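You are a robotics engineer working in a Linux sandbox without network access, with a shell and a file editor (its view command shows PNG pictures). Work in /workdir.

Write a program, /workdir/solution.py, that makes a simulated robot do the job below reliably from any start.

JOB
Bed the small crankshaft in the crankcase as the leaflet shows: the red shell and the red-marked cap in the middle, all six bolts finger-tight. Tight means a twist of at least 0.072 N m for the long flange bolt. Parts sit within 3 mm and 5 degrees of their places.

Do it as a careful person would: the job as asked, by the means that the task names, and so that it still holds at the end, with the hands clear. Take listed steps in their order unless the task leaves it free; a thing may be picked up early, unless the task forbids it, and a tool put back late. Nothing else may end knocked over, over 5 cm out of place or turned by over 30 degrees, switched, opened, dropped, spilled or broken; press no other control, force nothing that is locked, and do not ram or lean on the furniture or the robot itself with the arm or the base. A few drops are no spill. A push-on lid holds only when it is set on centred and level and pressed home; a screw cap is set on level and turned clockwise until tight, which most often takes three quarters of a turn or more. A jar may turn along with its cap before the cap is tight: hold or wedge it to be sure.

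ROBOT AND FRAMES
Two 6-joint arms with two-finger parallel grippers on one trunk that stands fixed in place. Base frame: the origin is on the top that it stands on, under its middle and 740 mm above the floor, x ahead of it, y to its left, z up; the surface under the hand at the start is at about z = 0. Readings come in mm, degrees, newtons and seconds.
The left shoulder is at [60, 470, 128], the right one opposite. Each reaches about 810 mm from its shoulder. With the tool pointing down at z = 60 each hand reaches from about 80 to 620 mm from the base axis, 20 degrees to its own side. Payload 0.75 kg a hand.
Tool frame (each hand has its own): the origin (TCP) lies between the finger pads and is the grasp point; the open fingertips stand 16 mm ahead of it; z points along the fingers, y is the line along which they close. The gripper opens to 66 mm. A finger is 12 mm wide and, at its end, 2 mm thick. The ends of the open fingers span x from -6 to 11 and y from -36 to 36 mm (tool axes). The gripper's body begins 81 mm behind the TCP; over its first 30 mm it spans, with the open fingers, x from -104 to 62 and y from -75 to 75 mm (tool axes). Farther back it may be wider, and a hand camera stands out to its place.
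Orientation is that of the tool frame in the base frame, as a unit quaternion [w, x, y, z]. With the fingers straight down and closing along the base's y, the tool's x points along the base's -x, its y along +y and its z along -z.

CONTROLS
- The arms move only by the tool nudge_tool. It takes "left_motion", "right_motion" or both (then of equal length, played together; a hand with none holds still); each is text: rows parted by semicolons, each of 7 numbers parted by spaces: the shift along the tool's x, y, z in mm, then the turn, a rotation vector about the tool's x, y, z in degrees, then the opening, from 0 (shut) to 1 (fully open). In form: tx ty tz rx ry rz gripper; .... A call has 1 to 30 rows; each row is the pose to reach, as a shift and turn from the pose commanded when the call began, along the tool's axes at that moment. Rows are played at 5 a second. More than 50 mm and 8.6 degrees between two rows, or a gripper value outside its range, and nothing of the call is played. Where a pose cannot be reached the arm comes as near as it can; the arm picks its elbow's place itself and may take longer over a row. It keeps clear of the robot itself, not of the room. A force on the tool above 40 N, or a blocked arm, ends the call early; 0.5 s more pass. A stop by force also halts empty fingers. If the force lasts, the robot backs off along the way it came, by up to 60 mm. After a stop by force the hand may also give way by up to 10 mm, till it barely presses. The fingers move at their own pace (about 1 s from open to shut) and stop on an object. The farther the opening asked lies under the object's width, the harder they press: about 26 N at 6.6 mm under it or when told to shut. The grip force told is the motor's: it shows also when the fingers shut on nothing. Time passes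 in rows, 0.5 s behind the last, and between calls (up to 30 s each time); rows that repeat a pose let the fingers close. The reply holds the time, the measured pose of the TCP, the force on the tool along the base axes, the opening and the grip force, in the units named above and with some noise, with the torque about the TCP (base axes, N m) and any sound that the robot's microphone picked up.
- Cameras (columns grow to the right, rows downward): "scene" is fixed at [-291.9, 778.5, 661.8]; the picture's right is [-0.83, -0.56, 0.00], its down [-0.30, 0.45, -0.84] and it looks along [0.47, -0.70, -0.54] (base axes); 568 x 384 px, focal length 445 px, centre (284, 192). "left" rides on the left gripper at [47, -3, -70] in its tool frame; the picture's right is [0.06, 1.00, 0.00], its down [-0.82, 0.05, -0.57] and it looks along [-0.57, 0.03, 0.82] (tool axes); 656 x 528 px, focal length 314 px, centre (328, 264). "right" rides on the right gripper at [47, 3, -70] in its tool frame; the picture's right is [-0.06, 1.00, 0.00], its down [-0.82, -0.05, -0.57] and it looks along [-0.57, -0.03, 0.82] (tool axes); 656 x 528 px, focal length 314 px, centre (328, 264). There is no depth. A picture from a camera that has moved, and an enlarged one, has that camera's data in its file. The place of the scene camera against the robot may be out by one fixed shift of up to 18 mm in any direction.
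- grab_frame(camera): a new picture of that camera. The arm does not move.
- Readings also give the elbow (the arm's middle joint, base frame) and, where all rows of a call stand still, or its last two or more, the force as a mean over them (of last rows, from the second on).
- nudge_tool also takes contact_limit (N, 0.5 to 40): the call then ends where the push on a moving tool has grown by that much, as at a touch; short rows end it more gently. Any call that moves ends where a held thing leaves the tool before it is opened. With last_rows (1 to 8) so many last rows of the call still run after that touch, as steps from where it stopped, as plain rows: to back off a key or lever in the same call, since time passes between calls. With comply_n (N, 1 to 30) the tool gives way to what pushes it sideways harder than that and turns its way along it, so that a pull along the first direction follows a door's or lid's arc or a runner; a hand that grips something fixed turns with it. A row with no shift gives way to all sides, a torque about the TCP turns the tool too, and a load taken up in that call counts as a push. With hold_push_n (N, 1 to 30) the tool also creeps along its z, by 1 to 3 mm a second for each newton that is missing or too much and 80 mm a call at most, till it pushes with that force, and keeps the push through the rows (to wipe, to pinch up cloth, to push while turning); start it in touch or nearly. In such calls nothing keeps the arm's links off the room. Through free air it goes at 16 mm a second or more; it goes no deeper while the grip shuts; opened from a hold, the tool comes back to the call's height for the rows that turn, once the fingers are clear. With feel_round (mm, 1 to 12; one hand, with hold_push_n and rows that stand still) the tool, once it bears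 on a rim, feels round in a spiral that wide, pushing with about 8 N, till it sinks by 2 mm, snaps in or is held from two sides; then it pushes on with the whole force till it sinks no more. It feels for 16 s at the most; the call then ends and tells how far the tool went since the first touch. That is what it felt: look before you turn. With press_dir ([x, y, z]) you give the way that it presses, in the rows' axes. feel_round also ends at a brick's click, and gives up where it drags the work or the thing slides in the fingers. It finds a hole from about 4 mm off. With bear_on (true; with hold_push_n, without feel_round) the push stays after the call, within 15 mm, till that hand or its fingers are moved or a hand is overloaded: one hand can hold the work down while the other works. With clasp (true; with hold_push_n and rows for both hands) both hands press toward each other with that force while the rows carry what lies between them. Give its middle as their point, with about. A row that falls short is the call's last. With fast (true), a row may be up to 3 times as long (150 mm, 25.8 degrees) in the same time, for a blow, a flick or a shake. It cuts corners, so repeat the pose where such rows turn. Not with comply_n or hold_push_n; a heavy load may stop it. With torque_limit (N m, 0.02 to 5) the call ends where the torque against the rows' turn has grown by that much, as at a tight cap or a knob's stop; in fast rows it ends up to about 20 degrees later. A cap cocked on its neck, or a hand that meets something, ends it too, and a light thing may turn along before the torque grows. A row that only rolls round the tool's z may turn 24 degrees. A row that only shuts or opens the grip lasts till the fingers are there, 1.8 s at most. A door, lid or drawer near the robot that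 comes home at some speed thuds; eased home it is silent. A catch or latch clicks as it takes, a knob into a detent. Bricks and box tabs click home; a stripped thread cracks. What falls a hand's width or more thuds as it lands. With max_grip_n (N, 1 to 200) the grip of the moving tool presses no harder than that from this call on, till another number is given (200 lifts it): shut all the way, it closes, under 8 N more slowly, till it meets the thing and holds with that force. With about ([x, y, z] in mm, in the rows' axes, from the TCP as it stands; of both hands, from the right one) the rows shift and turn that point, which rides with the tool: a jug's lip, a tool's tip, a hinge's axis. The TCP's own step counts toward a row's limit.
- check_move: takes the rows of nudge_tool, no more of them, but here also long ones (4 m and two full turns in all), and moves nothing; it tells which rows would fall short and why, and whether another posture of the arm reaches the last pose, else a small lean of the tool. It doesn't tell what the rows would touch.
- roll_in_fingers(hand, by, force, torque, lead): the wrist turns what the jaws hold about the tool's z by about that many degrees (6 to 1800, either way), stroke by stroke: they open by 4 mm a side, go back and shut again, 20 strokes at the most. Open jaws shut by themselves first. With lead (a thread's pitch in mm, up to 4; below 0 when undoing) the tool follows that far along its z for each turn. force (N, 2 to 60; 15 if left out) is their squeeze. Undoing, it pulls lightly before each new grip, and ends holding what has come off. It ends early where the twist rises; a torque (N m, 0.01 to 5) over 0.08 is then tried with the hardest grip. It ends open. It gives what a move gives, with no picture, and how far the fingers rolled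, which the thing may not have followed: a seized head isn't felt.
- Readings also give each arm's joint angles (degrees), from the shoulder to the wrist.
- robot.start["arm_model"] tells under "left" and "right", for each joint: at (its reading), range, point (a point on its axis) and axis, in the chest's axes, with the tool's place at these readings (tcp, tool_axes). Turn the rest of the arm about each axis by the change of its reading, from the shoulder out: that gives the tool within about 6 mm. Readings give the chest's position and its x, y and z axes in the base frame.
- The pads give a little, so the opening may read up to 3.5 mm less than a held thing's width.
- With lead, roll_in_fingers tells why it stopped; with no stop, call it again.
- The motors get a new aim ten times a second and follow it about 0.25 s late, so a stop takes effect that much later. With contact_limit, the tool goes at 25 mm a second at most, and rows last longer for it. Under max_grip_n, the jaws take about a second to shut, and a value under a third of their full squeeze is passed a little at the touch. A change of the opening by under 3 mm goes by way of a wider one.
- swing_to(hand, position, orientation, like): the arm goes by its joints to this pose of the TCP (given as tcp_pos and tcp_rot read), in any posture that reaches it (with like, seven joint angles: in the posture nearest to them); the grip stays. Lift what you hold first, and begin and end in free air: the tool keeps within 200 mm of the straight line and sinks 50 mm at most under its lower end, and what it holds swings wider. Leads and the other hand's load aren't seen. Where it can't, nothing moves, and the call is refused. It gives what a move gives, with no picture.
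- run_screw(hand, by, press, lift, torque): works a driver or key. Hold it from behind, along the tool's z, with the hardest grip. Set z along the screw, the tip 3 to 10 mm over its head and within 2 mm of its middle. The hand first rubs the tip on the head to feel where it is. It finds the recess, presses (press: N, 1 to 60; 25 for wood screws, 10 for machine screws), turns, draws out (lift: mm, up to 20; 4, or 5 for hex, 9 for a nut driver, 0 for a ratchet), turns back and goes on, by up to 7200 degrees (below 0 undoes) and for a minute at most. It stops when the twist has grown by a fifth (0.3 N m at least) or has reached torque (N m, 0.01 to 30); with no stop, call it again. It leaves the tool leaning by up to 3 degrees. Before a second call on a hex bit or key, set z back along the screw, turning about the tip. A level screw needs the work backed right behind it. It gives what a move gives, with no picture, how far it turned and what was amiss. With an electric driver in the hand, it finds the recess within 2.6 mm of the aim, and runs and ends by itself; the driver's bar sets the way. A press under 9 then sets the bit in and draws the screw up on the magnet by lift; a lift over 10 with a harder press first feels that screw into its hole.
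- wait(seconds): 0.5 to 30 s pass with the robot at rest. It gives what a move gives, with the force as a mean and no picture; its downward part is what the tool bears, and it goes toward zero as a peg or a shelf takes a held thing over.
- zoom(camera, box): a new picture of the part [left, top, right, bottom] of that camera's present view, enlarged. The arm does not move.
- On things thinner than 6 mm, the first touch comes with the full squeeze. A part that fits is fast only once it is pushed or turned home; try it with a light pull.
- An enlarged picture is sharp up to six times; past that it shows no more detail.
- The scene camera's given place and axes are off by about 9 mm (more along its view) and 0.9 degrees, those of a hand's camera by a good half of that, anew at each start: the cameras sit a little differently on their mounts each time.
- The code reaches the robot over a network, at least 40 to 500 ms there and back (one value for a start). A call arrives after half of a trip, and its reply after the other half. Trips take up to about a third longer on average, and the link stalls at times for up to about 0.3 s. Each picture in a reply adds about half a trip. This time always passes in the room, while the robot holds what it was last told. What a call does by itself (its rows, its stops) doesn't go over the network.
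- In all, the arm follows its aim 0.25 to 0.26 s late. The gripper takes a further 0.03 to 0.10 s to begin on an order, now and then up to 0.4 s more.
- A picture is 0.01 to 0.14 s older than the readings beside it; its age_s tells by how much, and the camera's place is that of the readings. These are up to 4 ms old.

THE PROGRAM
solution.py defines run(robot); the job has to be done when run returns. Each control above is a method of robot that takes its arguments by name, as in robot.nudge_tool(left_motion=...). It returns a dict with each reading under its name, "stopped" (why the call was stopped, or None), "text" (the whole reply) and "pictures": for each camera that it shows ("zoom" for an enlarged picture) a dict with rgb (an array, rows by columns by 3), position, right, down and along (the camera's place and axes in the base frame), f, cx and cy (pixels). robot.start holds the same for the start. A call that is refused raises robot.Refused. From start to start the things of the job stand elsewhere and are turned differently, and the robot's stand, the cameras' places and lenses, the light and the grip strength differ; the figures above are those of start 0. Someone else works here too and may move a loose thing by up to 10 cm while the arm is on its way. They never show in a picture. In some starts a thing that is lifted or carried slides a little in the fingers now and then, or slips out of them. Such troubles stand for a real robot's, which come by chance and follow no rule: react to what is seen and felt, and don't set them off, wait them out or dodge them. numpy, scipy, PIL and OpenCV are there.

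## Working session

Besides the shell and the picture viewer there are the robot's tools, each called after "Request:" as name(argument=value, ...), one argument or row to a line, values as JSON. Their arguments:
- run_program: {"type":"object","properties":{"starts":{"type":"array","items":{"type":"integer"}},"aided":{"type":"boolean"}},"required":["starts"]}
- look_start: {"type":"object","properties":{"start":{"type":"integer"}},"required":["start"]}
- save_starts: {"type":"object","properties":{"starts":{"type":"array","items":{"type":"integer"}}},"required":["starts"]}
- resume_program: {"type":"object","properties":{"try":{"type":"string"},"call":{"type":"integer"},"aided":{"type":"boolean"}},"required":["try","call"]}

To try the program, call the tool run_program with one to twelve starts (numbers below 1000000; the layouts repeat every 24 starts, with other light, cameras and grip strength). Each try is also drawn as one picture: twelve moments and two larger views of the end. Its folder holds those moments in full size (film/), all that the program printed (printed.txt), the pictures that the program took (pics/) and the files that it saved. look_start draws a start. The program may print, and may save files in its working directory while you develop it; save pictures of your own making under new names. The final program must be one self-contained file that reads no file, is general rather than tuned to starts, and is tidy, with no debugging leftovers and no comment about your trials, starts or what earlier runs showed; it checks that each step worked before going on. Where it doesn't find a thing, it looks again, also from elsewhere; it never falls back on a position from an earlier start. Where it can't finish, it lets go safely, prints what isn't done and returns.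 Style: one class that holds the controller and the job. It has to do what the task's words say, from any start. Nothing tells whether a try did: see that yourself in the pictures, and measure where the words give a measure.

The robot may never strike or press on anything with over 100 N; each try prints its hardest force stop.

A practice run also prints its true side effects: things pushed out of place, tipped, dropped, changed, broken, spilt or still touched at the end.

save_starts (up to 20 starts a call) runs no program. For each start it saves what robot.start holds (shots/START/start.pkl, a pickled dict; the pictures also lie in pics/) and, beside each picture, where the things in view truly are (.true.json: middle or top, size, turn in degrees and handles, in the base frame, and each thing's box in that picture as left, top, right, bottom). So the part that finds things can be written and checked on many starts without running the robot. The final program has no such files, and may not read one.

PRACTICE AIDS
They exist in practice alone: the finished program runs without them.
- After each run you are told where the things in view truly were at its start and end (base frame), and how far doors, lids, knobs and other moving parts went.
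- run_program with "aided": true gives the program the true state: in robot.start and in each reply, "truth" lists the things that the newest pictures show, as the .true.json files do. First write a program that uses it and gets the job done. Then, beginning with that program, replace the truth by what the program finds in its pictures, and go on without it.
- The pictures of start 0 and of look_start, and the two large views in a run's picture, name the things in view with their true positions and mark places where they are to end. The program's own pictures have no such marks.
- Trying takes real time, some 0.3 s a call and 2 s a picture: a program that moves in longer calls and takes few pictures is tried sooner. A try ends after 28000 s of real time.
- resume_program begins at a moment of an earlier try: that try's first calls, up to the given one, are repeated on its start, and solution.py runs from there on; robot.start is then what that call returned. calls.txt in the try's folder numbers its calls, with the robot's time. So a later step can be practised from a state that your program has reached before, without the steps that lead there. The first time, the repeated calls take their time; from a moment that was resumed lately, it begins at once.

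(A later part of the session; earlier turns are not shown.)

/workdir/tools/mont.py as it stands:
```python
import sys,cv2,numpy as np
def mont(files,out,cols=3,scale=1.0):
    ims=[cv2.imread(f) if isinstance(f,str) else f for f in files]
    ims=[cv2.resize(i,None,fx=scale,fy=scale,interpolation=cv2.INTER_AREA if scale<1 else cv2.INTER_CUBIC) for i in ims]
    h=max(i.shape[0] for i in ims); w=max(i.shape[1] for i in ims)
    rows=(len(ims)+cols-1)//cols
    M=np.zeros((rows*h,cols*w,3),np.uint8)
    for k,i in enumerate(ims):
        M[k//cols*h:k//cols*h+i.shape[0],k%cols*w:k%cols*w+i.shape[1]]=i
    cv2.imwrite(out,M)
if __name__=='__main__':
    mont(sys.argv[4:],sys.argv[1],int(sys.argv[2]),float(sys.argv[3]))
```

```bash
cd /workdir && cat src/p7_handling.py
```

```text
    def read_flywheel_end(self):
        """Turns the crankcase's frame so that the label's arrow points along -y; tells whether it was read."""
        for hand in sorted(HANDS, key=lambda hand: -SIDE[hand] * self.case[1, 3]):
            for side in (-1, 1):
                label = apply(self.case, (70.5 * side, 0, -62))
                self.travel(hand, pointing_down((label[0] + 15 * side, label[1] + 100 * SIDE[hand], 240), -90 * SIDE[hand]))
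                arrow = read_label(self.look(hand, label + grid(X, Y, 60, 120)), label)
                if arrow > 0:
                    self.case = self.case @ turn(z=180)
                    self.case_views = [(by, joints, seen @ turn(z=180)) for by, joints, seen in self.case_views]
                if arrow:
                    return True
        return False

    # ------------------------------------------------------------ knowing where things are
    # A thing has a kind, a place and may be "in" a holder or the crankcase, at its "slot" there, or "held".

    def contents(self, thing):
        return [part for part in self.things if part["in"] is thing]

    def set_place(self, thing, place):
        thing["place"] = place
        for part in self.contents(thing):
            part["place"] = place @ part["slot"]

    def add_thing(self, kind, place, holder=None, slot=None):
        self.things.append({"kind": kind, "place": place, "in": holder, "slot": slot, "held": None})
        return self.things[-1]

    def model_of(self, thing):
        return combine([(SHAPES[thing["kind"]], np.eye(4))]
                       + [(SHAPES[part["kind"]], part["slot"]) for part in self.contents(thing)])

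    def occluders(self, picture, skip=()):
        """The fingers and the things nearby, as they hide others in this picture."""
        seen = inv(picture["camera"])
        return [picture["fingers"]] + [
            (SHAPES[thing["kind"]], seen @ thing["place"]) for thing in self.things
            if all(thing is not other for other in skip) and np.linalg.norm((seen @ thing["place"])[:3, 3]) < 330]

    def fit(self, picture, model, guess, spread, reach, others):
        """Fits a model near a guess in the base frame; gives its pose and the share of edges found."""
        place, share, count, _ = fit_model([picture], model, inv(picture["camera"]) @ guess, spread, reach, others)
        return picture["camera"] @ place, share if count > 25 else 0.0

    def fit_case(self, picture):
        """The crankcase's pose as the hand that took this picture must reckon with it."""
        place, share = self.fit(picture, CASE, self.case, (3, 3, 1, 0.4, 0.4, 0.5), 2.5,
                                self.occluders(picture, [self.crankcase]))
        return place if share > 0.5 else self.case

    def fit_standing(self, picture, thing, half, yaws, height):
        """Searches round the place of a thing that stands level, its height known to about so many mm."""
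        model, seen = self.model_of(thing), inv(picture["camera"])
        others = self.occluders(picture, [thing] + self.contents(thing))
        places = [seen @ upright(thing["place"]) @ turn(z=yaw) for yaw in yaws]
        found = sweep(picture, model, places, grid(seen[:3, 0], seen[:3, 1], half, 1.5), others, 1.5)
        fits = [self.fit(picture, model, picture["camera"] @ place, (3, 3, height, 0.1, 0.1, 4), 2.0, others)
                for _, place in found]
        return max(fits, key=lambda fit: fit[1], default=(thing["place"], 0.0))

    def fit_held(self, picture, part):
        """The pose in the tool's frame of the part in the fingers, where it may have slid or swung."""
        model, seen = SHAPES[part["kind"]], inv(self.mount[picture["hand"]])
        others = [picture["fingers"]]
        unmoved = fit_model([picture], model, seen @ part["held"], (1, 0.1, 0.1, 0.1, 0.3, 0.3), 1.0, others)
        places = [seen @ pose(FINGERTIP) @ turn(y=angle) @ pose(-FINGERTIP) @ part["held"]
                  for angle in (0, -3, 3, -6, 6, -10, 10)]
        found = sweep(picture, model, places, grid(seen[:3, 0], seen[:3, 2], 5, 1.0), others, 1.0)
        fits = [fit_model([picture], model, place, (2, 0.3, 2, 0.5, 3, 0.5), 1.5, others) for _, place in found]
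        place, share = max([unmoved] + fits, key=lambda fit: fit[1] + 0.08 * (fit is unmoved))[:2]
        return inv(seen) @ place, share

    def spot(self, picture, thing):
        """Looks for a thing anywhere on the bench in this picture and notes its place; tells whether it shows."""
        others = [other["place"] for other in self.things if other is not thing and other["place"] is not None
                  and other["kind"] in FOOTPRINTS]
        for share, place in scan(picture, self.model_of(thing), 180 if "cap" in thing["kind"] else 360):
            marked = redness(picture, apply(place, CAP_HEIGHT * Z)) > 0.5
            if (share > 0.56 and all(np.linalg.norm((place - other)[:2, 3]) > 15 for other in others)
                    and ("cap" not in thing["kind"] or marked == (thing["kind"] == "wide cap"))):
                self.set_place(thing, upright(place))
                return True
        return False

    def survey(self, things):
        """Looks over the bench till these things are found; gives those that were not."""
        for thing in things:
            thing["place"] = None
        rounds = (((0, 250), (130, 250), (260, 250)), ((260, 140), (140, 130), (-60, 230), (230, 380)))
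        for stops, hand in itertools.product(rounds, HANDS):
            for x, y in stops:
                if things:
                    self.travel(hand, pointing_down((x, y * SIDE[hand], 290)))
                    picture = self.look(hand, [(x + ahead, y * SIDE[hand] + aside, 0)
                                               for ahead in (-57, 153) for aside in (-190, 190)])
                    things = [thing for thing in things if not self.spot(picture, thing)]
        return things

    def locate(self, hand, thing, tool):
        """Looks from above the tool's pose at a thing on the bench; tells whether it is still about there."""
        self.travel(hand, at_height(tool, TRAVEL_HEIGHT))
        corners = grid(FOOTPRINTS[thing["kind"]][0] * X, FOOTPRINTS[thing["kind"]][1] * Y, 1.3, 2.6)
        picture = self.look(hand, apply(thing["place"], np.vstack([corners, corners + 45 * Z])))
        place, share = self.fit_standing(picture, thing, 12, (-6, -3, 0, 3, 6), 1.5)
        if share > 0.55:
            self.set_place(thing, upright(place))
            if thing["kind"] == "shell holder":
                for shell in self.contents(thing):
                    red = redness(picture, apply(shell["place"], -15.2 * Z)) > 0.55
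                    shell["kind"] = "red shell" if red else "copper shell"
            return True
        if not self.spot(self.look(hand), thing) and self.survey([thing]):
            raise RuntimeError(f"the {thing['kind']} was not found")
        return False

    # ------------------------------------------------------------ taking parts

    def grasps(self, hand, part):
        """The tool's poses in which it can take the part, the handiest first."""
        spec = HANDLING[part["kind"]]
        options = [upright(part["place"]) @ gripping((0, 0, 0), yaw) @ inv(gripping((0, 0, 0))) @ gripping(spec["tips"])
                   for yaw in np.arange(0, 360, min(spec["period"], 180))]
        return sorted((tool for tool in options if within_reach(hand, tool)), key=lambda tool: tool[0, 0])

    def is_free(self, thing, place):
        """Whether a thing could stand here without touching another."""
        half_x, half_y = FOOTPRINTS[thing["kind"]]
        points = apply(place, grid(half_x * X, half_y * Y, 1, 0.1))
        others = [(other["kind"], other["place"]) for other in self.things
                  if other is not thing and other["in"] is None and other["kind"] in FOOTPRINTS]
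        return all((np.abs(apply(inv(where), points)[:, :2]) > np.add(FOOTPRINTS[kind], 6)).any(1).all()
                   for kind, where in others + [("mast", np.eye(4))])

    def handles(self, hand, thing):
        """Poses of the tool, and openings, in which it can slide a thing over the bench."""
        outward = unit((thing["place"][:3, 3] - SHOULDER[hand]) * (1, 1, 0))
        if thing["kind"] == "shell holder":
            return [(thing["place"] @ gripping((0, 0, 12), yaw), 56) for yaw in (-90, 90)]
        if thing["kind"] == "bolt holder":
            bolt = max(self.contents(thing), key=lambda bolt: bolt["place"][:3, 3] @ outward)
            return [(tool, 26) for tool in self.grasps(hand, bolt)]
        out = np.sign(outward @ thing["place"][:3, :2])
        return [(thing["place"] @ gripping((along * out[0], aside * out[1], 6), yaw - skew * out[0] * out[1]), FULL_GAP)
                for along, aside, skew in ((0, 0, 0), (22, 0, 0), (22, 18, 0), (28, 18, -20), (28, 14, -40))
                for yaw in (0, 180)]

    def slide(self, hand, thing, step):
        """Slides a thing over the bench by a step; tells whether it could be taken hold of."""
        for tool, gap in self.handles(hand, thing):
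            if self.clear(hand, tool) and self.clear(hand, pose(step) @ tool):
                self.travel(hand, shift(z=45) @ tool)
                self.set_fingers(hand, gap)
                self.sink(hand, tool, 30, 1.0)
                self.move(hand, tool, 6)
                self.set_fingers(hand, 0)
                self.move(hand, pose(step) @ tool, 4)
                self.set_fingers(hand, gap)
                self.move(hand, pose(step + 50 * Z) @ tool, 8)
                self.set_fingers(hand, FULL_GAP)
                self.set_place(thing, pose(step) @ thing["place"])
                thing["slid"] = thing.get("slid", 0) + step
                return True
        return False

    def make_room(self, hand, part):
        """Slides a part, or its holder, away from the arm's own base till the fingers can get at it."""
        thing = part["in"] or part
        outward = heading(part["place"][:3, 3] - SHOULDER[hand])
        for length, swerve in itertools.product((15, 25, 35, 45, 60), (0, 15, -15, 30, -30, 45, -45)):
            step = rot(Z * (outward + swerve)) @ X
            if (all(self.is_free(thing, pose(share * length * step) @ thing["place"]) for share in (0.5, 1))
                    and any(self.clear(hand, pose((length - 6) * step) @ tool) for tool in self.grasps(hand, part))):
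                return self.slide(hand, thing, length * step)
        return False

    def holds(self, hand, part):
        return abs(self.gap(hand) - HANDLING[part["kind"]]["width"]) < 2.5

    def sink(self, hand, target, height, across, angle=0.5, pace=4.0):
        """Goes to a height above the target and comes to rest exactly there."""
        target = leaned(hand, shift(z=height) @ target)
        return self.move(hand, target, pace) and self.settle(hand, target, across, 1.0, angle)

    def take(self, hand, part):
        """Takes a part from the bench, its holder or the crankcase and lifts it; tells whether it is held."""
        spec, seated = HANDLING[part["kind"]], part["in"] is self.crankcase
        self.set_fingers(hand, FULL_GAP)
        if not seated and not self.locate(hand, part["in"] or part, self.grasps(hand, part)[0]):
            return False
        tool = next((tool for tool in self.grasps(hand, part) if self.clear(hand, tool)), None)
        if tool is None:
            if seated or not self.make_room(hand, part):
                raise RuntimeError(f"the {part['kind']} lies where the fingers cannot get at it")
            return False
        self.travel(hand, shift(z=18 if part["kind"] == "bolt" else 45) @ tool)
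        picture = self.look(hand, apply(part["place"], grid(X, Y, 1, 2) * (100 if spec["weight"] > 5 else 50)))
        place, share = self.fit_standing(picture, part, 4, range(-30, 30, 10) if spec["period"] == 60 else (-3, 0, 3), 0.1)
        if share < 0.5:
            return False
        part["place"] = upright(place)
        tool = min(self.grasps(hand, part), key=lambda option: np.linalg.norm(pose_error(option, tool)[3:]))
        self.set_fingers(hand, spec["width"] + (spec["room"] if seated else 14))
        self.sink(hand, tool, 16, 0.6, 0.8, 8)
        self.move(hand, tool, 4)
        self.settle(hand, tool, 0.4, 0.5, 0.6)
        miss = inv(tool) @ self.tool(hand)
        held = turn(y=-rotvec(miss)[1]) @ shift(-miss[0, 3], 0, -miss[2, 3]) @ inv(tool) @ part["place"]
        self.set_fingers(hand, 0)
        if not self.holds(hand, part):
            self.let_go(hand, spec["width"] + spec["room"])
            return False
        part.update({"in": None, "slot": None, "held": held})
        self.bear(hand, spec["weight"])
        self.move(hand, leaned(hand, shift(z=42) @ tool), 5)
        return self.holds(hand, part)

    def let_go(self, hand, gap, rise=40):
        self.bear(hand, 0)
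        self.set_fingers(hand, gap)
        self.move(hand, leaned(hand, shift(z=rise) @ self.tool(hand)), 8)
        self.set_fingers(hand, FULL_GAP)

    # ------------------------------------------------------------ setting parts in

    def approach(self, hand, part, seat, held):
        """The seat, turned as the part allows, for which the tool stands handiest; None where it is out of reach."""
        spec = HANDLING[part["kind"]]
        for turned in sorted((seat @ turn(z=yaw) for yaw in range(0, 360, spec["period"])),
                             key=lambda turned: (self.case @ turned @ inv(held))[0, 0]):
            tool = self.case @ turned @ inv(held)
            if "shell" in part["kind"] or within_reach(hand, shift(z=spec["hover"] - 5) @ tool):
                return turned
        return None

    def sight(self, hand, part, seat):
        """Looks at the held part and the crankcase; gives the tool's pose that seats the part."""
        picture = self.look(hand)
        held, share = self.fit_held(picture, part)
        if share > 0.45:
            part["held"] = held
        part["place"] = picture["tool"] @ part["held"]
        return self.fit_case(picture) @ seat @ inv(part["held"])

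    def lay_shell(self, hand, part, seat, target):
        spec = HANDLING[part["kind"]]
        self.sink(hand, target, 10, 0.35, pace=6)
        self.move(hand, leaned(hand, shift(z=2) @ target), 3)
        self.set_fingers(hand, spec["width"] + 8)
        saddle = target @ part["held"]
        self.move(hand, leaned(hand, saddle @ inv(upright(saddle)) @ pose(saddle[:3, 3]) @ gripping(
            (0, 0, -20), heading(-target[:3, 0]))), 3)
        self.set_fingers(hand, 0)
        self.let_go(hand, spec["width"] + 10, 48)
        return True

    def lay_crankshaft(self, hand, part, seat, target):
        self.sink(hand, target, 31, (0.5, 0.4), 0.3)
        self.move(hand, shift(z=10) @ target, 4)
        target = self.sight(hand, part, seat)
        for height in (6, 3):
            self.sink(hand, target, height, (0.15, 0.8), (0.4, 0.6, 0.15), 3)
        self.move(hand, shift(z=-2) @ target, 2)
        self.let_go(hand, 52, 45)
        return True

    def lay_cap(self, hand, part, seat, target):
        self.sink(hand, target, 30, (0.6, 0.4), 0.4)
        self.sink(hand, target, 7, (0.4, 0.3), 0.4)
        self.sink(hand, target, 2, (0.5, 0.25), 0.4, 2)
        self.move(hand, shift(z=-1) @ target, 2)
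        self.bear(hand, -8)
        self.bear(hand, 0)
        self.settle(hand, at_height(target, self.tool(hand)[2, 3]), (0.8, 0.25), 1.5, 1.0, 6)
        self.let_go(hand, HANDLING[part["kind"]]["width"] + 6)
        return True

    def lay_bolt(self, hand, part, seat, target):
        self.sink(hand, target, 34, 0.3, 0.3)
        self.move(hand, shift(z=24) @ target, 3)
        if self.tool(hand)[2, 3] > target[2, 3] + 28:
            self.move(hand, leaned(hand, shift(z=39) @ target), 4)
            return False
        self.move(hand, shift(z=7) @ target, 4)
        self.settle(hand, shift(z=7) @ target, 0.4, 1.0, 0.4, 6)
        self.move(hand, shift(z=0.5) @ target, 2)
        self.let_go(hand, 23, 20)
        return True

    def set_in(self, hand, part, seat):
        """Carries the held part to a seat (crankcase's frame), lowers it in and lets go; tells whether it did."""
        lay = getattr(self, "lay_" + part["kind"].split()[-1])
        for _ in range(4):
            self.travel(hand, shift(z=HANDLING[part["kind"]]["hover"]) @ self.case @ seat @ inv(part["held"]))
            if not self.holds(hand, part):
                return False
            if lay(hand, part, seat, self.sight(hand, part, seat)):
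                part.update({"in": self.crankcase, "slot": seat, "held": None, "place": self.case @ seat})
                return True
        return False

    def inspect(self, hand, part):
        """Measures a part in the crankcase; gives its pose relative to its slot, or None where it does not show."""
        picture = self.look(hand)
        seat, others = self.fit_case(picture) @ part["slot"], self.occluders(picture, [part])
        family = part["kind"].split()[-1]
        spread, turns = {"shell": ((0.2, 1, 0.2, 0.3, 8, 0.3), [turn(y=angle) for angle in range(-20, 21, 10)]),
                         "crankshaft": ((0.5, 1, 0.5, 0.3, 8, 0.3), [turn(y=angle) for angle in range(-20, 21, 10)]),
                         "cap": ((1, 1, 0.2, 0.5, 1, 1), [shift(z=height) for height in (0, 2, 4)]),
                         "bolt": ((0.5, 0.5, 0.5, 0.2, 0.2, 8), [turn(z=angle) for angle in (-20, 0, 20)])}[family]
        place, share = max((self.fit(picture, SHAPES[part["kind"]], seat @ start, spread, 1.5, others) for start in turns),
                           key=lambda fit: fit[1])
        return inv(seat) @ place if share > 0.45 else None
```

```bash
cd /workdir && cat src/p8_job.py src/dev_tail.py; cat tools/core.py; ls runs/030_start2 runs/030_start2/film
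```

```text
    def tighten(self, bolt):
        """Turns a bolt in by half turns of the wrist till the fingers are forced apart on its head."""
        hand = min(HANDS, key=lambda hand: np.linalg.norm(bolt["place"][:3, 3] - SHOULDER[hand]))
        tips = HANDLING["bolt"]["tips"]
        self.set_fingers(hand, FULL_GAP)
        self.travel(hand, shift(z=20) @ pose(bolt["place"][:3, 3]) @ gripping(tips))
        picture = self.look(hand, apply(bolt["place"], grid(X, Y, 30, 60)))
        head = upright(self.fit_standing(picture, bolt, 2, range(-30, 30, 10), 0.1)[0])
        first = 90 - 15 * SIDE[hand]
        yaw = first + wrap(heading(head[:3, 0]) - first, 60)
        self.set_fingers(hand, 22)
        self.move(hand, shift(z=14) @ pose(head[:3, 3], rot(Z * yaw)) @ gripping(tips))
        turned = 0
        while turned < 3300:
            sunk = min(turned / 360 * BOLT_PITCH, BOLT_PROUD)
            target = shift(z=-sunk) @ pose(head[:3, 3], rot(Z * yaw)) @ gripping(tips)
            if not turned:
                self.move(hand, target, 4)
            self.settle(hand, target, 1.0 if turned else 0.5, 0.8, (0.5, 0.5, 2), 3 if turned else 12)
            self.set_fingers(hand, 0)
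            step, stroke, tight = 180 if turned < 1600 else 20, 0, False
            while stroke < 180 and not tight:
                self.play(hand, [self.aim[hand] @ turn(z=step * share) for share in (0.5, 1)])
                stroke += step
                tight = self.gap(hand) > 12.6 or abs(self.reading[hand + "_wrist_torque"][2]) > 0.24
            turned += stroke
            if tight:
                break
            self.opening[hand] = 22 / FULL_GAP
            self.play(hand, [self.aim[hand] @ turn(z=angle) for angle in (0, -90, -180)])
        self.let_go(hand, 24, 22)
        bolt["slot"] = shift(z=-BOLT_PROUD) @ bolt["slot"]
        bolt["place"] = self.case @ bolt["slot"]
        self.inspect(hand, bolt)
        return turned

    # ------------------------------------------------------------ the job

    def install(self, kind, seat, relay=None):
        """Brings a part of this kind to its seat, by way of the relay seat where it takes both arms."""
        loose = [part for part in self.things if part["kind"] == kind and part["in"] is not self.crankcase]
        part = min(loose, key=lambda part: min(np.linalg.norm(part["place"][:3, 3] - SHOULDER[hand]) for hand in HANDS))
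        nominal = inv(gripping(HANDLING[kind]["tips"]))
        for _ in range(8):
            hands = sorted((hand for hand in HANDS if self.grasps(hand, part)),
                           key=lambda hand: np.linalg.norm(part["place"][:3, 3] - SHOULDER[hand]))
            direct = [hand for hand in hands if self.approach(hand, part, seat, nominal) is not None]
            hand, goal = (direct[0], seat) if direct else (hands[0], relay)
            if not self.take(hand, part):
                if part["held"] is not None:
                    raise RuntimeError("dropped")
                continue
            if not self.set_in(hand, part, self.approach(hand, part, goal, part["held"])):
                raise RuntimeError("dropped")
            self.inspect(hand, part)
            if goal is seat:
                return part
        raise RuntimeError(f"the {kind} could not be set in")

    def prepare(self):
        for hand in HANDS:
            self.restore_aim(hand)
            self.move(hand, at_height(self.tool(hand), max(self.tool(hand)[2, 3], 240)))
            self.park(hand)
        for hand in HANDS:
            self.calibrate(hand)
        if not self.read_flywheel_end():
            raise RuntimeError("the label at the flywheel end was not found")
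        self.crankcase = self.add_thing("crankcase", self.case)
        standing = [self.add_thing(kind, None) for kind in ON_THE_BENCH]
        for holder in standing:
            for kind, slot in CONTENTS.get(holder["kind"], ()):
                self.add_thing(kind, None, holder, slot)
        missing = self.survey(standing)
        if missing:
            raise RuntimeError("not found: " + ", ".join(thing["kind"] for thing in missing))

    def seats(self):
        """The bearings' places along the crankcase, the one that both arms reach best coming last."""
        return sorted(SADDLES, key=lambda y: -abs(apply(self.case, y * Y)[1]))

    def fit_shells(self):
        holder = next(thing for thing in self.things if thing["kind"] == "shell holder")
        hand = HANDS[int(holder["place"][1, 3] < 0)]
        any(self.locate(hand, holder, pointing_down(holder["place"][:3, 3])) for _ in range(3))
        for y in sorted(SADDLES, key=abs):
            self.install("copper shell" if y else "red shell", shift(y=y))

    def fit_crankshaft(self):
        self.install("crankshaft", np.eye(4))

    def fit_caps(self):
        for y in self.seats():
            self.install("narrow cap" if y else "wide cap", shift(y=y), shift(y=self.seats()[-1]))

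    def fit_bolts(self):
        height = CAP_HEIGHT + BOLT_PROUD
        near = min((-BOLT_X, BOLT_X), key=lambda x: apply(self.case, x * X)[0])
        for y, x in itertools.product(self.seats(), (-near, near)):
            self.install("bolt", shift(x, y, height), shift(near, self.seats()[-1], height))

    def tighten_bolts(self):
        for bolt in [part for part in self.contents(self.crankcase) if part["kind"] == "bolt"]:
            self.tighten(bolt)


import pickle, sys, time, traceback, copy, glob
RESUME=None
def f(v): return '['+' '.join(f'{x:.1f}' for x in np.ravel(v))+']'
class Dev(Assembler):
    def __init__(self, robot):
        self.n=0; self.pics=[]; self.log=[]; self.marks={}; self.lines=[]; self.seen={}
        if RESUME:
            D=pickle.load(open(min(glob.glob(f'/workdir/runs/{RESUME[0]}*/dump.pkl'),key=len),'rb'))
            self.__dict__.update(D['marks'][RESUME[1]]); self.robot=robot; self.reading=robot.start
            assert self.n==RESUME[1]
        else: super().__init__(robot)
    def note(self,*a,loud=False):
        l=f"{self.n} t{self.reading['t']:.0f} "+' '.join(str(round(x,2)) if isinstance(x,float) else str(x) for x in a); self.lines.append(l)
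        if loud: print(l)
    def call(self, control, **a):
        r=super().call(control,**a); self.n+=1
        self.log.append((self.n,control,a,{k:v for k,v in r.items() if k!='pictures'}))
        if 'left_tcp_pos' in r:
            extra=' '.join(l for l in r['text'].split('\n') if not l.startswith(('t: ','left_','right_','chest','truth')) and 'joints allow' not in l)
            if r.get('stopped') or extra: self.note(control,'>>',extra[:200],loud=True)
        return r
    def look(self, hand, points=None):
        p=super().look(hand,points); p['n']=self.n; self.pics.append(p); return p
    def settle(self,hand,target,*a,**k):
        n=self.n; r=super().settle(hand,target,*a,**k)
        self.note('  settle',r,self.n-n,f(pose_error(target,self.tool(hand))),'z',float(target[2,3])); return r
    def fit_standing(self,p,t,*a):
        r=super().fit_standing(p,t,*a); self.note(' standing',t['kind'],r[1],f(untwist(inv(t['place'])@r[0])),'at',f(r[0][:3,3]),loud=r[1]<.56); return r
    def fit_held(self,p,t):
        r=super().fit_held(p,t); e=untwist(inv(t['held'])@r[0]); self.note(' held',t['kind'],r[1],f(e),loud=r[1]<.5 or abs(e).max()>1.5); return r
    def fit_case(self,p):
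        r=super().fit_case(p); self.note(' case',f(untwist(inv(self.case)@r)),loud=r is self.case); return r
    def fit(self,*a):
        r=super().fit(*a); self.shares=getattr(self,'shares',[])[-9:]+[r[1]]; return r
    def inspect(self,h,t):
        self.shares=[]; r=super().inspect(h,t); self.note('INSPECT',t['kind'],f(t['slot'][:3,3]),max(self.shares[1:]),None if r is None else f(untwist(r))); return r
    def spot(self,p,t):
        r=super().spot(p,t)
        if r: self.note('spot',t['kind'],f(t['place'][:3,3]),round(heading(t['place'][:3,0])))
        return r
    def take(self,h,t):
        self.note('TAKE',h,t['kind'],f(t['place'][:3,3])); r=super().take(h,t); self.note('taken',t['kind'],r,self.gap(h),loud=not r); return r
    def slide(self,h,t,s):
        r=super().slide(h,t,s); self.note('SLID',t['kind'],f(s),r,loud=True); return r
    def let_go(self,h,*a):
        self.note(' let go at',f(apply(inv(self.case)@self.tool(h),FINGERTIP)),'gap',self.gap(h),'F',self.reading[h+'_ft_force']); return super().let_go(h,*a)
    def install(self,*a):
        self.mark('install '+a[0]); return super().install(*a)
    def tighten(self,b):
        self.mark('tighten'); r=super().tighten(b); self.note('TIGHT',r); return r
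    def state(self):
        s={k:v for k,v in self.__dict__.items() if k not in('robot','pics','log','plain_view','reading','marks','lines')}
        s['plain_view']={h:{'f':p['f'],'cx':p['cx'],'cy':p['cy'],'rgb':np.zeros((*p['rgb'].shape[:2],0))} for h,p in self.plain_view.items()}
        return copy.deepcopy(s)
    def mark(self,label=''): self.marks[self.n]=self.state(); self.note('MARK',label)
    def dump(self):
        pics=[{**{k:v for k,v in p.items() if k not in('rgb','tone','maps','clutter')},'png':cv2.imencode('.jpg',p['rgb'][:,:,::-1],[1,97])[1]} for p in self.pics]
        pickle.dump(dict(pics=pics,log=self.log,state=self.state(),marks=self.marks),open('dump.pkl','wb'))
        open('notes.txt','w').write('\n'.join(self.lines)+'\n')
np.set_printoptions(suppress=True,linewidth=200,precision=2)
def run(robot):
    d=Dev(robot); t=time.time()
    try: experiment(d)
    except Exception: print(traceback.format_exc()[-700:])
    print('real',round(time.time()-t),'cpu',round(time.process_time())); d.dump()
import glob,json
exec(compile(''.join(open(_f).read() for _f in sorted(glob.glob('/workdir/src/p[1-9]_*.py'))),'src','exec'))
def load(p):
    c=json.load(open(p[:-4]+'.json')); c={k:np.array(v) if isinstance(v,list) else v for k,v in c.items()}
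    c['rgb']=cv2.imread(p)[:,:,::-1].copy(); return c
def camT(c):
    u,_,v=np.linalg.svd(np.stack([c['right'],c['down'],c['along']],1)); return pose(c['position'],u@v)
def overlay(c,items,others=(),scale=1):
    im=cv2.resize(c['rgb'][:,:,::-1],None,fx=scale,fy=scale,interpolation=cv2.INTER_CUBIC).copy()
    for m,M in items:
        e=visible_edges(c,m,M,others)
        if not len(e): continue
        sc=c['f']/np.median(apply(M,e[:,:3])[:,2])
        off,w,n,s=match_edges(c,e,M,max(2,.5*sc))
        for p,o,ww in zip(project(c,s),off,w):
            cv2.circle(im,tuple((((p+.5)*scale-.5)*16).astype(int)),int(16*1.1),(0,255,0) if ww>0 and abs(o)<.3*sc+.4 else (255,0,255),-1,cv2.LINE_AA,4)
    return im
from mont import mont
def dims(builder,par,free,views,reach=(1.5,1,.7,.5,.4),others=None,spread=[20]*6):
    """fit dimensions: views = [(pic,place)]; builder(**par) must keep the number of samples (uses nearest-sample mapping otherwise)"""
    par=dict(par); Ms=[v[1] for v in views]
    for r in reach:
      for it in range(2):
        m=builder(**par); Js=[];os_=[];ws=[]
        for k,(c,_) in enumerate(views):
            M=Ms[k]; e=visible_edges(c,m,M,others[k] if others else ()); sc=c['f']/np.median(apply(M,e[:,:3])[:,2])
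            off,w,n,s=match_edges(c,e,M,max(2,r*sc)); J=np.zeros((len(e),len(free)+6*len(views)))
            J[:,len(free)+6*k:][:,:6]=edge_jacobian(c,e,M,n,s)
            for i,f in enumerate(free):
                e2=visible_edges(c,builder(**{**par,f:par[f]+.002}),M)
                from scipy.spatial import cKDTree
                d,j=cKDTree(e2[:,:3]).query(e[:,:3])
                J[:,i]=np.where(d<.02,((project(c,apply(M,e2[j,:3]))-project(c,s))*n).sum(1)/.002,0)
            Js.append(J/sc);os_.append(off/sc);ws.append(w)
        J=np.vstack(Js);o=np.concatenate(os_);w=np.concatenate(ws);x=np.zeros(J.shape[1])
        for _ in range(5):
            W=w/(1+((o-J@x)/(.4*r))**2)**2
            x=np.linalg.solve(J.T@(J*W[:,None])+np.eye(len(x))*1e-3+np.diag([.05]*len(free)+[0]*6*len(views)),J.T@(W*o))
        for i,f in enumerate(free): par[f]+=x[i]
        Ms=[M@twist(x[len(free)+6*k:][:6]) for k,M in enumerate(Ms)]
    print({k:round(float(par[k]),2) for k in free},'inl',np.mean((abs(o-J@x)<.2)&(w>0)).round(2))
    return par,Ms
import pickle
np.set_printoptions(suppress=True,linewidth=200,precision=2)
def dump(run):
    d=pickle.load(open(glob.glob(f'/workdir/runs/{run.rstrip("/")}{"" if run.endswith("/") else "*"}/dump.pkl')[0],'rb'))
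    for p in d['pics']: p['rgb']=cv2.imdecode(p['png'],1)[:,:,::-1].copy()
    return d
runs/030_start2:
calls.txt
dump.pkl
film
film.png
notes.txt
pics
printed.txt
solution.py

runs/030_start2/film:
00_0s.png
01_76s.png
02_128s.png
03_295s.png
04_453s.png
05_771s.png
06_949s.png
07_1300s.png
08_1600s.png
09_2179s.png
10_2545s.png
11_2868s.png
```

```bash
cd /workdir && grep -v "  settle True" runs/030_start2/notes.txt | cut -c1-150
```

```text
0 t0 MARK prepare
69 t158 spot shell holder [57.7 167.6 5.6] -30
69 t158 spot crankshaft holder [238.0 262.2 0.8] -27
79 t201 spot bolt holder [51.8 -261.8 2.3] -167
79 t201 spot wide cap [201.1 -187.4 1.1] 15
79 t201 spot narrow cap [166.7 -285.4 1.2] 24
79 t201 spot narrow cap [254.6 -370.6 0.2] 39
79 t201 MARK fit_shells
83 t217  standing shell holder 0.83 [1.2 0.2 -2.8 -0.1 0.1 -0.0] at [58.8 167.2 2.8]
83 t217 MARK install red shell
83 t217 TAKE left red shell [33.2 122.0 32.8]
87 t224  standing shell holder 0.95 [-0.0 0.0 -1.1 -0.1 0.0 -0.1] at [58.8 167.3 1.7]
91 t230  standing red shell 0.88 [-0.4 0.8 0.0 0.0 -0.0 0.1] at [33.1 123.0 31.7]
103 t255 taken red shell True 21.1
108 t265  held red shell 0.75 [-0.0 -0.0 -0.0 -0.0 0.1 -0.1]
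108 t265  case [-0.4 0.3 -0.2 -0.0 0.1 -0.0]
119 t286  let go at [0.3 0.2 -20.6] gap 22.1 F [4.1, -10.3, 1.8]
125 t296  case [-0.3 0.3 -0.2 -0.0 0.2 -0.0]
125 t296 INSPECT red shell [0.0 0.0 0.0] 0.96 [-0.1 0.0 -0.1 0.0 -3.1 -0.0]
125 t296 MARK install copper shell
125 t296 TAKE left copper shell [84.5 212.5 31.7]
130 t307  standing shell holder 0.84 [-0.0 2.4 1.0 0.0 0.1 0.1] at [60.0 169.4 2.7]
134 t312  standing copper shell 0.81 [-0.6 -1.4 0.0 0.0 -0.0 0.2] at [84.4 213.7 32.7]
143 t332 taken copper shell True 16.9
148 t343  held copper shell 0.87 [1.4 0.1 -2.3 0.1 -1.0 0.1]
148 t343  case [-0.4 0.2 -0.3 -0.0 0.0 -0.1]
159 t364  let go at [-1.2 -66.0 -22.7] gap 17.9 F [0.5, -0.9, -0.6]
165 t374  case [-0.1 0.3 -0.3 0.1 0.1 -0.1]
165 t374 INSPECT copper shell [0.0 -66.0 0.0] 0.95 [-0.0 -0.0 -0.0 -0.0 -0.5 -0.0]
165 t374 MARK install copper shell
165 t374 TAKE left copper shell [60.0 169.4 32.7]
170 t385  standing shell holder 0.86 [-0.0 -1.2 0.6 -0.0 0.0 0.1] at [59.3 168.3 3.3]
174 t390  standing copper shell 1.0 [-0.9 -0.0 -0.0 0.0 0.0 0.2] at [58.5 168.7 33.3]
195 t430 taken copper shell True 16.6
200 t440  held copper shell 0.83 [1.3 -0.0 -3.5 0.0 -1.5 0.0]
200 t440  case [-0.2 0.2 0.1 -0.1 0.1 -0.0]
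213 t464  let go at [0.7 66.0 -21.2] gap 18.0 F [-2.8, 5.0, -1.2]
219 t474  case [-0.2 0.1 0.2 -0.0 0.1 -0.0]
219 t474 INSPECT copper shell [0.0 66.0 0.0] 0.81 [0.1 -0.0 0.0 -0.0 13.0 0.0]
219 t474 MARK fit_crankshaft
219 t474 MARK install crankshaft
219 t474 TAKE left crankshaft [238.0 262.2 42.8]
224 t485  standing crankshaft holder 0.75 [-0.7 0.3 -1.4 -0.1 0.2 -0.3] at [237.5 262.8 -0.6]
228 t491  standing crankshaft 0.82 [0.4 -0.4 0.1 -0.1 0.0 0.0] at [237.6 262.2 41.5]
243 t520 taken crankshaft True 40.8
248 t531  held crankshaft 0.82 [0.4 -0.0 -0.2 -0.0 -0.1 0.0]
248 t531  case [-0.3 0.1 0.0 -0.0 0.1 0.0]
252 t539  held crankshaft 0.86 [0.0 -0.0 -0.1 -0.1 -0.0 -0.0]
252 t539  case [-0.4 0.2 -0.1 -0.0 0.1 -0.0]
283 t592  let go at [-0.6 -0.2 10.4] gap 40.8 F [1.8, -2.8, -13.6]
289 t601  case [-0.2 0.2 -0.5 -0.0 0.1 -0.0]
289 t601 INSPECT crankshaft [0.0 0.0 0.0] 0.74 [0.1 -0.4 -0.2 -0.1 0.7 -0.0]
289 t601 MARK fit_caps
289 t601 MARK install narrow cap
289 t601 TAKE right narrow cap [166.7 -285.4 1.2]
295 t616  standing narrow cap 0.87 [1.5 -0.8 0.3 0.0 0.0 -0.2] at [168.4 -285.4 1.6]
299 t621  standing narrow cap 0.89 [-0.1 0.5 -0.0 0.0 0.0 0.1] at [168.1 -285.1 1.5]
306 t637 taken narrow cap True 17.2
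311 t647  held narrow cap 0.77 [0.1 0.1 -0.1 -0.0 0.2 -0.0]
311 t647  case [-0.2 0.0 -0.2 -0.0 -0.0 0.0]
331 t683   settle False 6 [-0.1 1.2 -0.1 0.2 0.0 0.1] z 111.77
331 t683  let go at [0.0 -67.3 23.9] gap 17.2 F [-0.7, -4.2, -3.0]
337 t693  case [0.1 0.1 -0.1 0.0 -0.1 0.0]
337 t693 INSPECT narrow cap [0.0 -66.0 0.0] 0.84 [0.2 -1.4 0.0 0.2 -0.4 -0.4]
337 t693 MARK install narrow cap
337 t693 TAKE right narrow cap [254.6 -370.6 0.2]
342 t704  standing narrow cap 0.91 [1.2 -1.8 0.7 0.0 -0.0 -0.1] at [256.7 -371.2 0.9]
346 t709  standing narrow cap 0.89 [0.1 0.6 -0.0 0.0 0.0 -0.1] at [256.3 -370.7 0.9]
367 t748 taken narrow cap True 17.3
372 t760  held narrow cap 0.8 [0.3 0.1 -0.0 -0.0 0.1 -0.0]
372 t760  case [-0.7 -0.7 -0.9 0.1 0.0 0.0]
417 t837  let go at [-1.1 65.3 23.1] gap 17.3 F [0.6, 5.4, 1.9]
423 t847  case [-0.5 -0.9 -1.0 -0.1 0.0 0.0]
423 t847 INSPECT narrow cap [0.0 66.0 0.0] 0.79 [0.1 0.3 0.0 0.0 -0.3 -0.3]
423 t847 MARK install wide cap
423 t847 TAKE right wide cap [201.1 -187.4 1.1]
428 t857  standing wide cap 0.9 [1.2 -0.2 -0.7 -0.0 0.0 0.1] at [202.3 -187.3 0.4]
432 t862  standing wide cap 0.88 [-0.6 0.3 -0.0 0.0 0.0 0.0] at [201.6 -187.1 0.4]
451 t898 taken wide cap True 21.1
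456 t907  held wide cap 0.79 [0.8 0.1 -0.0 -0.0 0.0 -0.1]
456 t907  case [-0.2 -0.2 -0.5 0.0 -0.1 0.1]
476 t942  let go at [-1.4 -0.4 23.2] gap 21.1 F [0.6, 0.4, -0.9]
482 t953  case [-0.1 -0.3 -0.6 0.0 -0.0 0.0]
482 t953 INSPECT wide cap [0.0 0.0 0.0] 0.82 [0.1 -0.1 0.0 0.0 -0.2 -0.4]
482 t953 MARK fit_bolts
482 t953 MARK install bolt
482 t953 TAKE right bolt [40.1 -311.9 46.3]
487 t964  standing bolt holder 0.83 [-0.5 -0.3 0.6 0.0 -0.1 0.1] at [52.2 -261.4 3.0]
493 t974  standing bolt 0.89 [0.1 0.0 -0.0 -0.0 0.0 0.4] at [40.5 -311.5 46.9]
503 t994 taken bolt True 11.8
508 t1005  held bolt 0.85 [-0.3 1.5 -3.6 -2.4 -2.1 0.0]
508 t1005  case [0.3 0.0 -0.3 0.0 -0.1 0.0]
527 t1037  held bolt 0.73 [-0.0 -0.0 -0.0 0.0 0.0 -0.0]
527 t1037  case [0.1 0.1 0.3 -0.0 0.1 -0.1]
540 t1061  let go at [22.2 -66.5 44.2] gap 11.8 F [-2.0, -6.4, -2.7]
546 t1070  case [0.1 0.2 0.1 -0.0 0.1 -0.0]
546 t1070 INSPECT bolt [26.5 -66.0 36.0] 0.77 [-0.2 0.0 -0.1 -0.0 -0.0 2.1]
546 t1070 MARK install bolt
546 t1070 TAKE right bolt [85.3 -300.7 47.0]
551 t1081  standing bolt holder 0.8 [-0.5 0.6 -0.3 0.1 -0.1 0.0] at [52.8 -261.9 2.7]
555 t1087  standing bolt 0.83 [0.0 -0.7 -0.0 0.0 0.0 -2.4] at [85.8 -300.5 46.7]
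586 t1141 taken bolt True 12.1
591 t1151  held bolt 0.87 [0.1 0.0 -1.4 -0.3 -2.5 -0.0]
591 t1151  case [-0.2 -0.3 0.4 -0.1 -0.0 -0.1]
604 t1176  let go at [-29.6 -65.7 42.5] gap 12.1 F [-0.2, -0.9, -1.0]
610 t1185  case [-0.3 -0.1 0.4 0.1 0.1 -0.1]
610 t1185 INSPECT bolt [-26.5 -66.0 36.0] 0.73 [-0.4 -0.2 0.1 -0.0 -0.0 4.1]
610 t1185 MARK install bolt
610 t1185 TAKE right bolt [30.5 -267.3 46.7]
615 t1195  standing bolt holder 0.84 [0.5 -0.8 -0.4 -0.0 -0.1 -0.1] at [52.1 -261.2 2.3]
619 t1201  standing bolt 0.84 [0.4 -0.3 -0.0 0.0 -0.0 -1.4] at [29.3 -266.4 46.3]
639 t1238 taken bolt True 12.1
644 t1249  held bolt 0.82 [0.0 -0.0 -0.0 -0.0 0.0 0.0]
644 t1249  case [-0.7 -1.0 -1.1 0.0 0.0 0.1]
675 t1300   settle False 30 [0.1 -0.3 2.0 0.0 -0.0 -0.1] z 160.7
678 t1307  let go at [23.4 65.1 39.1] gap 12.1 F [-3.7, -16.4, -4.2]
684 t1316  case [-0.7 -0.8 -1.0 0.0 0.0 0.1]
684 t1316 INSPECT bolt [26.5 66.0 36.0] 0.78 [-0.2 -0.4 0.0 -0.0 -0.0 2.3]
684 t1316 MARK install bolt
684 t1316 TAKE right bolt [74.5 -255.8 46.3]
689 t1327  standing bolt holder 0.8 [-0.5 0.1 0.2 0.0 -0.1 0.0] at [52.6 -261.2 2.5]
693 t1333  standing bolt 0.87 [0.3 -0.5 -0.0 0.0 -0.0 -2.0] at [74.6 -255.4 46.5]
703 t1353 taken bolt True 12.3
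708 t1363  held bolt 0.82 [-1.0 0.1 -3.9 -0.2 -3.5 0.0]
708 t1363  case [-0.7 -0.5 -0.4 0.0 0.1 0.1]
741 t1420  let go at [-31.5 66.6 46.2] gap 12.3 F [-0.5, -3.1, -0.5]
747 t1430  case [-0.7 -0.3 -0.7 -0.0 0.0 0.1]
747 t1430 INSPECT bolt [-26.5 66.0 36.0] 0.69 [-0.3 0.1 0.1 0.0 0.0 0.9]
747 t1430 MARK install bolt
747 t1430 TAKE right bolt [19.5 -221.9 46.5]
752 t1440  standing bolt holder 0.87 [-0.0 -2.6 -0.0 -0.1 -0.1 1.0] at [52.1 -258.7 2.4]
756 t1446  standing bolt 0.89 [0.5 -0.7 -0.0 -0.0 0.0 0.4] at [17.6 -219.4 46.4]
767 t1468 taken bolt True 11.7
772 t1478  held bolt 0.79 [-0.2 -0.0 -2.4 -0.6 -2.8 0.0]
772 t1478  case [-0.3 -0.3 -0.4 -0.1 0.0 0.0]
787 t1506   settle False 6 [0.2 -0.3 -4.2 -0.6 0.1 -0.1] z 136.61
788 t1508  let go at [22.4 -1.2 42.7] gap 11.7 F [-1.2, -4.9, -3.4]
794 t1518  case [-0.5 -0.1 0.0 -0.1 -0.1 -0.1]
794 t1518 INSPECT bolt [26.5 0.0 36.0] 0.78 [-0.3 0.1 -0.2 -0.0 -0.0 12.3]
794 t1518 MARK install bolt
794 t1518 TAKE right bolt [62.7 -208.4 46.4]
799 t1528  standing bolt holder 0.87 [-0.5 -0.1 -0.6 -0.1 -0.1 0.1] at [52.5 -258.5 1.9]
803 t1533  standing bolt 0.87 [0.2 -0.3 -0.0 -0.0 0.0 1.5] at [62.8 -207.9 45.9]
816 t1559 taken bolt True 12.2
821 t1568  held bolt 0.78 [-0.2 -0.0 -0.0 -0.0 0.0 -0.0]
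821 t1568  case [-0.5 -0.1 -0.3 0.1 0.0 -0.0]
836 t1596  let go at [-29.0 -0.3 39.7] gap 12.2 F [0.3, -0.5, 1.1]
842 t1606  case [-0.6 -0.1 -0.2 -0.0 0.0 0.0]
842 t1606 INSPECT bolt [-26.5 0.0 36.0] 0.76 [-0.3 0.0 0.0 -0.0 0.0 -0.0]
842 t1606 MARK tighten_bolts
842 t1606 MARK tighten
846 t1611  standing bolt 0.9 [0.3 -0.1 -0.0 0.0 0.0 -2.5] at [135.6 -16.8 108.0]
861 t1643   settle False 12 [-0.1 -0.2 -0.4 -0.1 0.1 0.4] z 127.99
886 t1688   settle False 3 [-0.6 0.4 0.0 0.1 0.1 0.2] z 125.49
894 t1702   settle False 3 [-0.1 -0.4 -0.2 -0.0 0.0 0.5] z 124.86
957 t1806  let go at [-26.9 -2.8 32.9] gap 12.2 F [-1.9, -8.8, -1.2]
963 t1816  case [-0.5 -0.5 -0.5 0.0 -0.2 -0.0]
963 t1816 INSPECT bolt [-26.5 0.0 28.0] 0.73 [-0.4 -0.3 0.3 0.0 -0.0 -16.5]
963 t1816 TIGHT 2180
963 t1816 MARK tighten
970 t1834  standing bolt 0.88 [-0.6 -0.4 0.0 -0.0 0.0 2.8] at [137.1 49.5 108.0]
985 t1862   settle False 12 [0.9 2.7 -2.6 0.6 0.1 0.8] z 128.01
1013 t1913   settle False 3 [-0.2 0.8 -2.1 0.5 0.0 0.7] z 125.51
1037 t1957   settle False 3 [0.5 -0.2 0.2 -0.1 -0.1 0.6] z 123.01
1057 t1990   settle False 3 [0.5 1.4 -0.3 0.4 0.1 0.1] z 121.76
1083 t2029  let go at [-28.5 64.1 33.1] gap 12.0 F [-1.7, 1.4, 0.2]
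1089 t2038  case [-0.1 0.2 0.0 0.0 0.0 -0.1]
1089 t2038 INSPECT bolt [-26.5 66.0 28.0] 0.75 [-0.4 -0.2 0.0 -0.0 -0.0 -12.4]
1089 t2038 TIGHT 2180
1089 t2038 MARK tighten
1096 t2055  standing bolt 0.86 [-0.4 -0.4 -0.0 0.0 0.0 -2.9] at [135.7 -82.5 108.0]
1192 t2226  let go at [-26.8 -68.4 32.4] gap 12.1 F [0.9, 2.7, 0.6]
1198 t2235  case [-0.1 -0.1 0.0 -0.1 -0.3 -0.1]
1198 t2235 INSPECT bolt [-26.5 -66.0 28.0] 0.72 [-0.2 -0.2 0.2 -0.0 0.0 -17.2]
1198 t2235 TIGHT 2180
1198 t2235 MARK tighten
1204 t2250  standing bolt 0.92 [-0.0 0.0 -0.0 0.0 0.0 11.7] at [188.9 -17.4 108.0]
1223 t2291   settle False 3 [-0.5 -0.6 -2.0 -0.3 0.2 0.6] z 126.74
1231 t2305   settle False 3 [-1.3 -0.3 -0.4 -0.2 0.2 -0.2] z 126.11
1249 t2338   settle False 3 [0.5 -0.6 0.2 0.1 -0.0 0.3] z 124.24
1282 t2395   settle False 3 [0.8 -1.3 -0.5 -0.3 -0.0 0.4] z 121.74
1311 t2440  let go at [26.1 -3.3 33.3] gap 12.4 F [-0.5, -1.4, 0.4]
1317 t2449  case [-0.3 -0.4 -0.7 0.1 -0.1 -0.0]
1317 t2449 INSPECT bolt [26.5 0.0 28.0] 0.78 [-0.2 -0.3 0.1 0.0 -0.0 -16.9]
1317 t2449 TIGHT 2200
1317 t2449 MARK tighten
1324 t2467  standing bolt 0.88 [-0.2 -1.0 -0.0 0.0 0.0 0.8] at [189.7 49.6 108.0]
1336 t2493   settle False 3 [0.7 -0.9 1.2 -0.2 -0.1 -0.1] z 127.36
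1423 t2642  let go at [24.1 66.9 32.9] gap 12.2 F [0.5, -5.5, -0.4]
1429 t2651  case [-0.0 -0.2 -0.2 0.0 -0.1 0.0]
1429 t2651 INSPECT bolt [26.5 66.0 28.0] 0.72 [-0.6 -0.2 -0.1 0.0 -0.0 -14.5]
1429 t2651 TIGHT 2240
1429 t2651 MARK tighten
1436 t2668  standing bolt 0.89 [-0.4 0.3 -0.0 0.0 -0.0 -2.1] at [188.7 -83.2 108.0]
1493 t2778   settle False 3 [-0.6 0.5 0.0 0.2 0.0 0.5] z 122.99
1537 t2848  let go at [26.5 -69.0 33.2] gap 12.3 F [-0.1, 0.7, 0.0]
1543 t2858  case [0.2 -0.2 -0.2 0.1 0.1 -0.0]
1543 t2858 INSPECT bolt [26.5 -66.0 28.0] 0.77 [-0.1 -0.2 -0.0 0.0 -0.0 -15.2]
1543 t2858 TIGHT 2180
```

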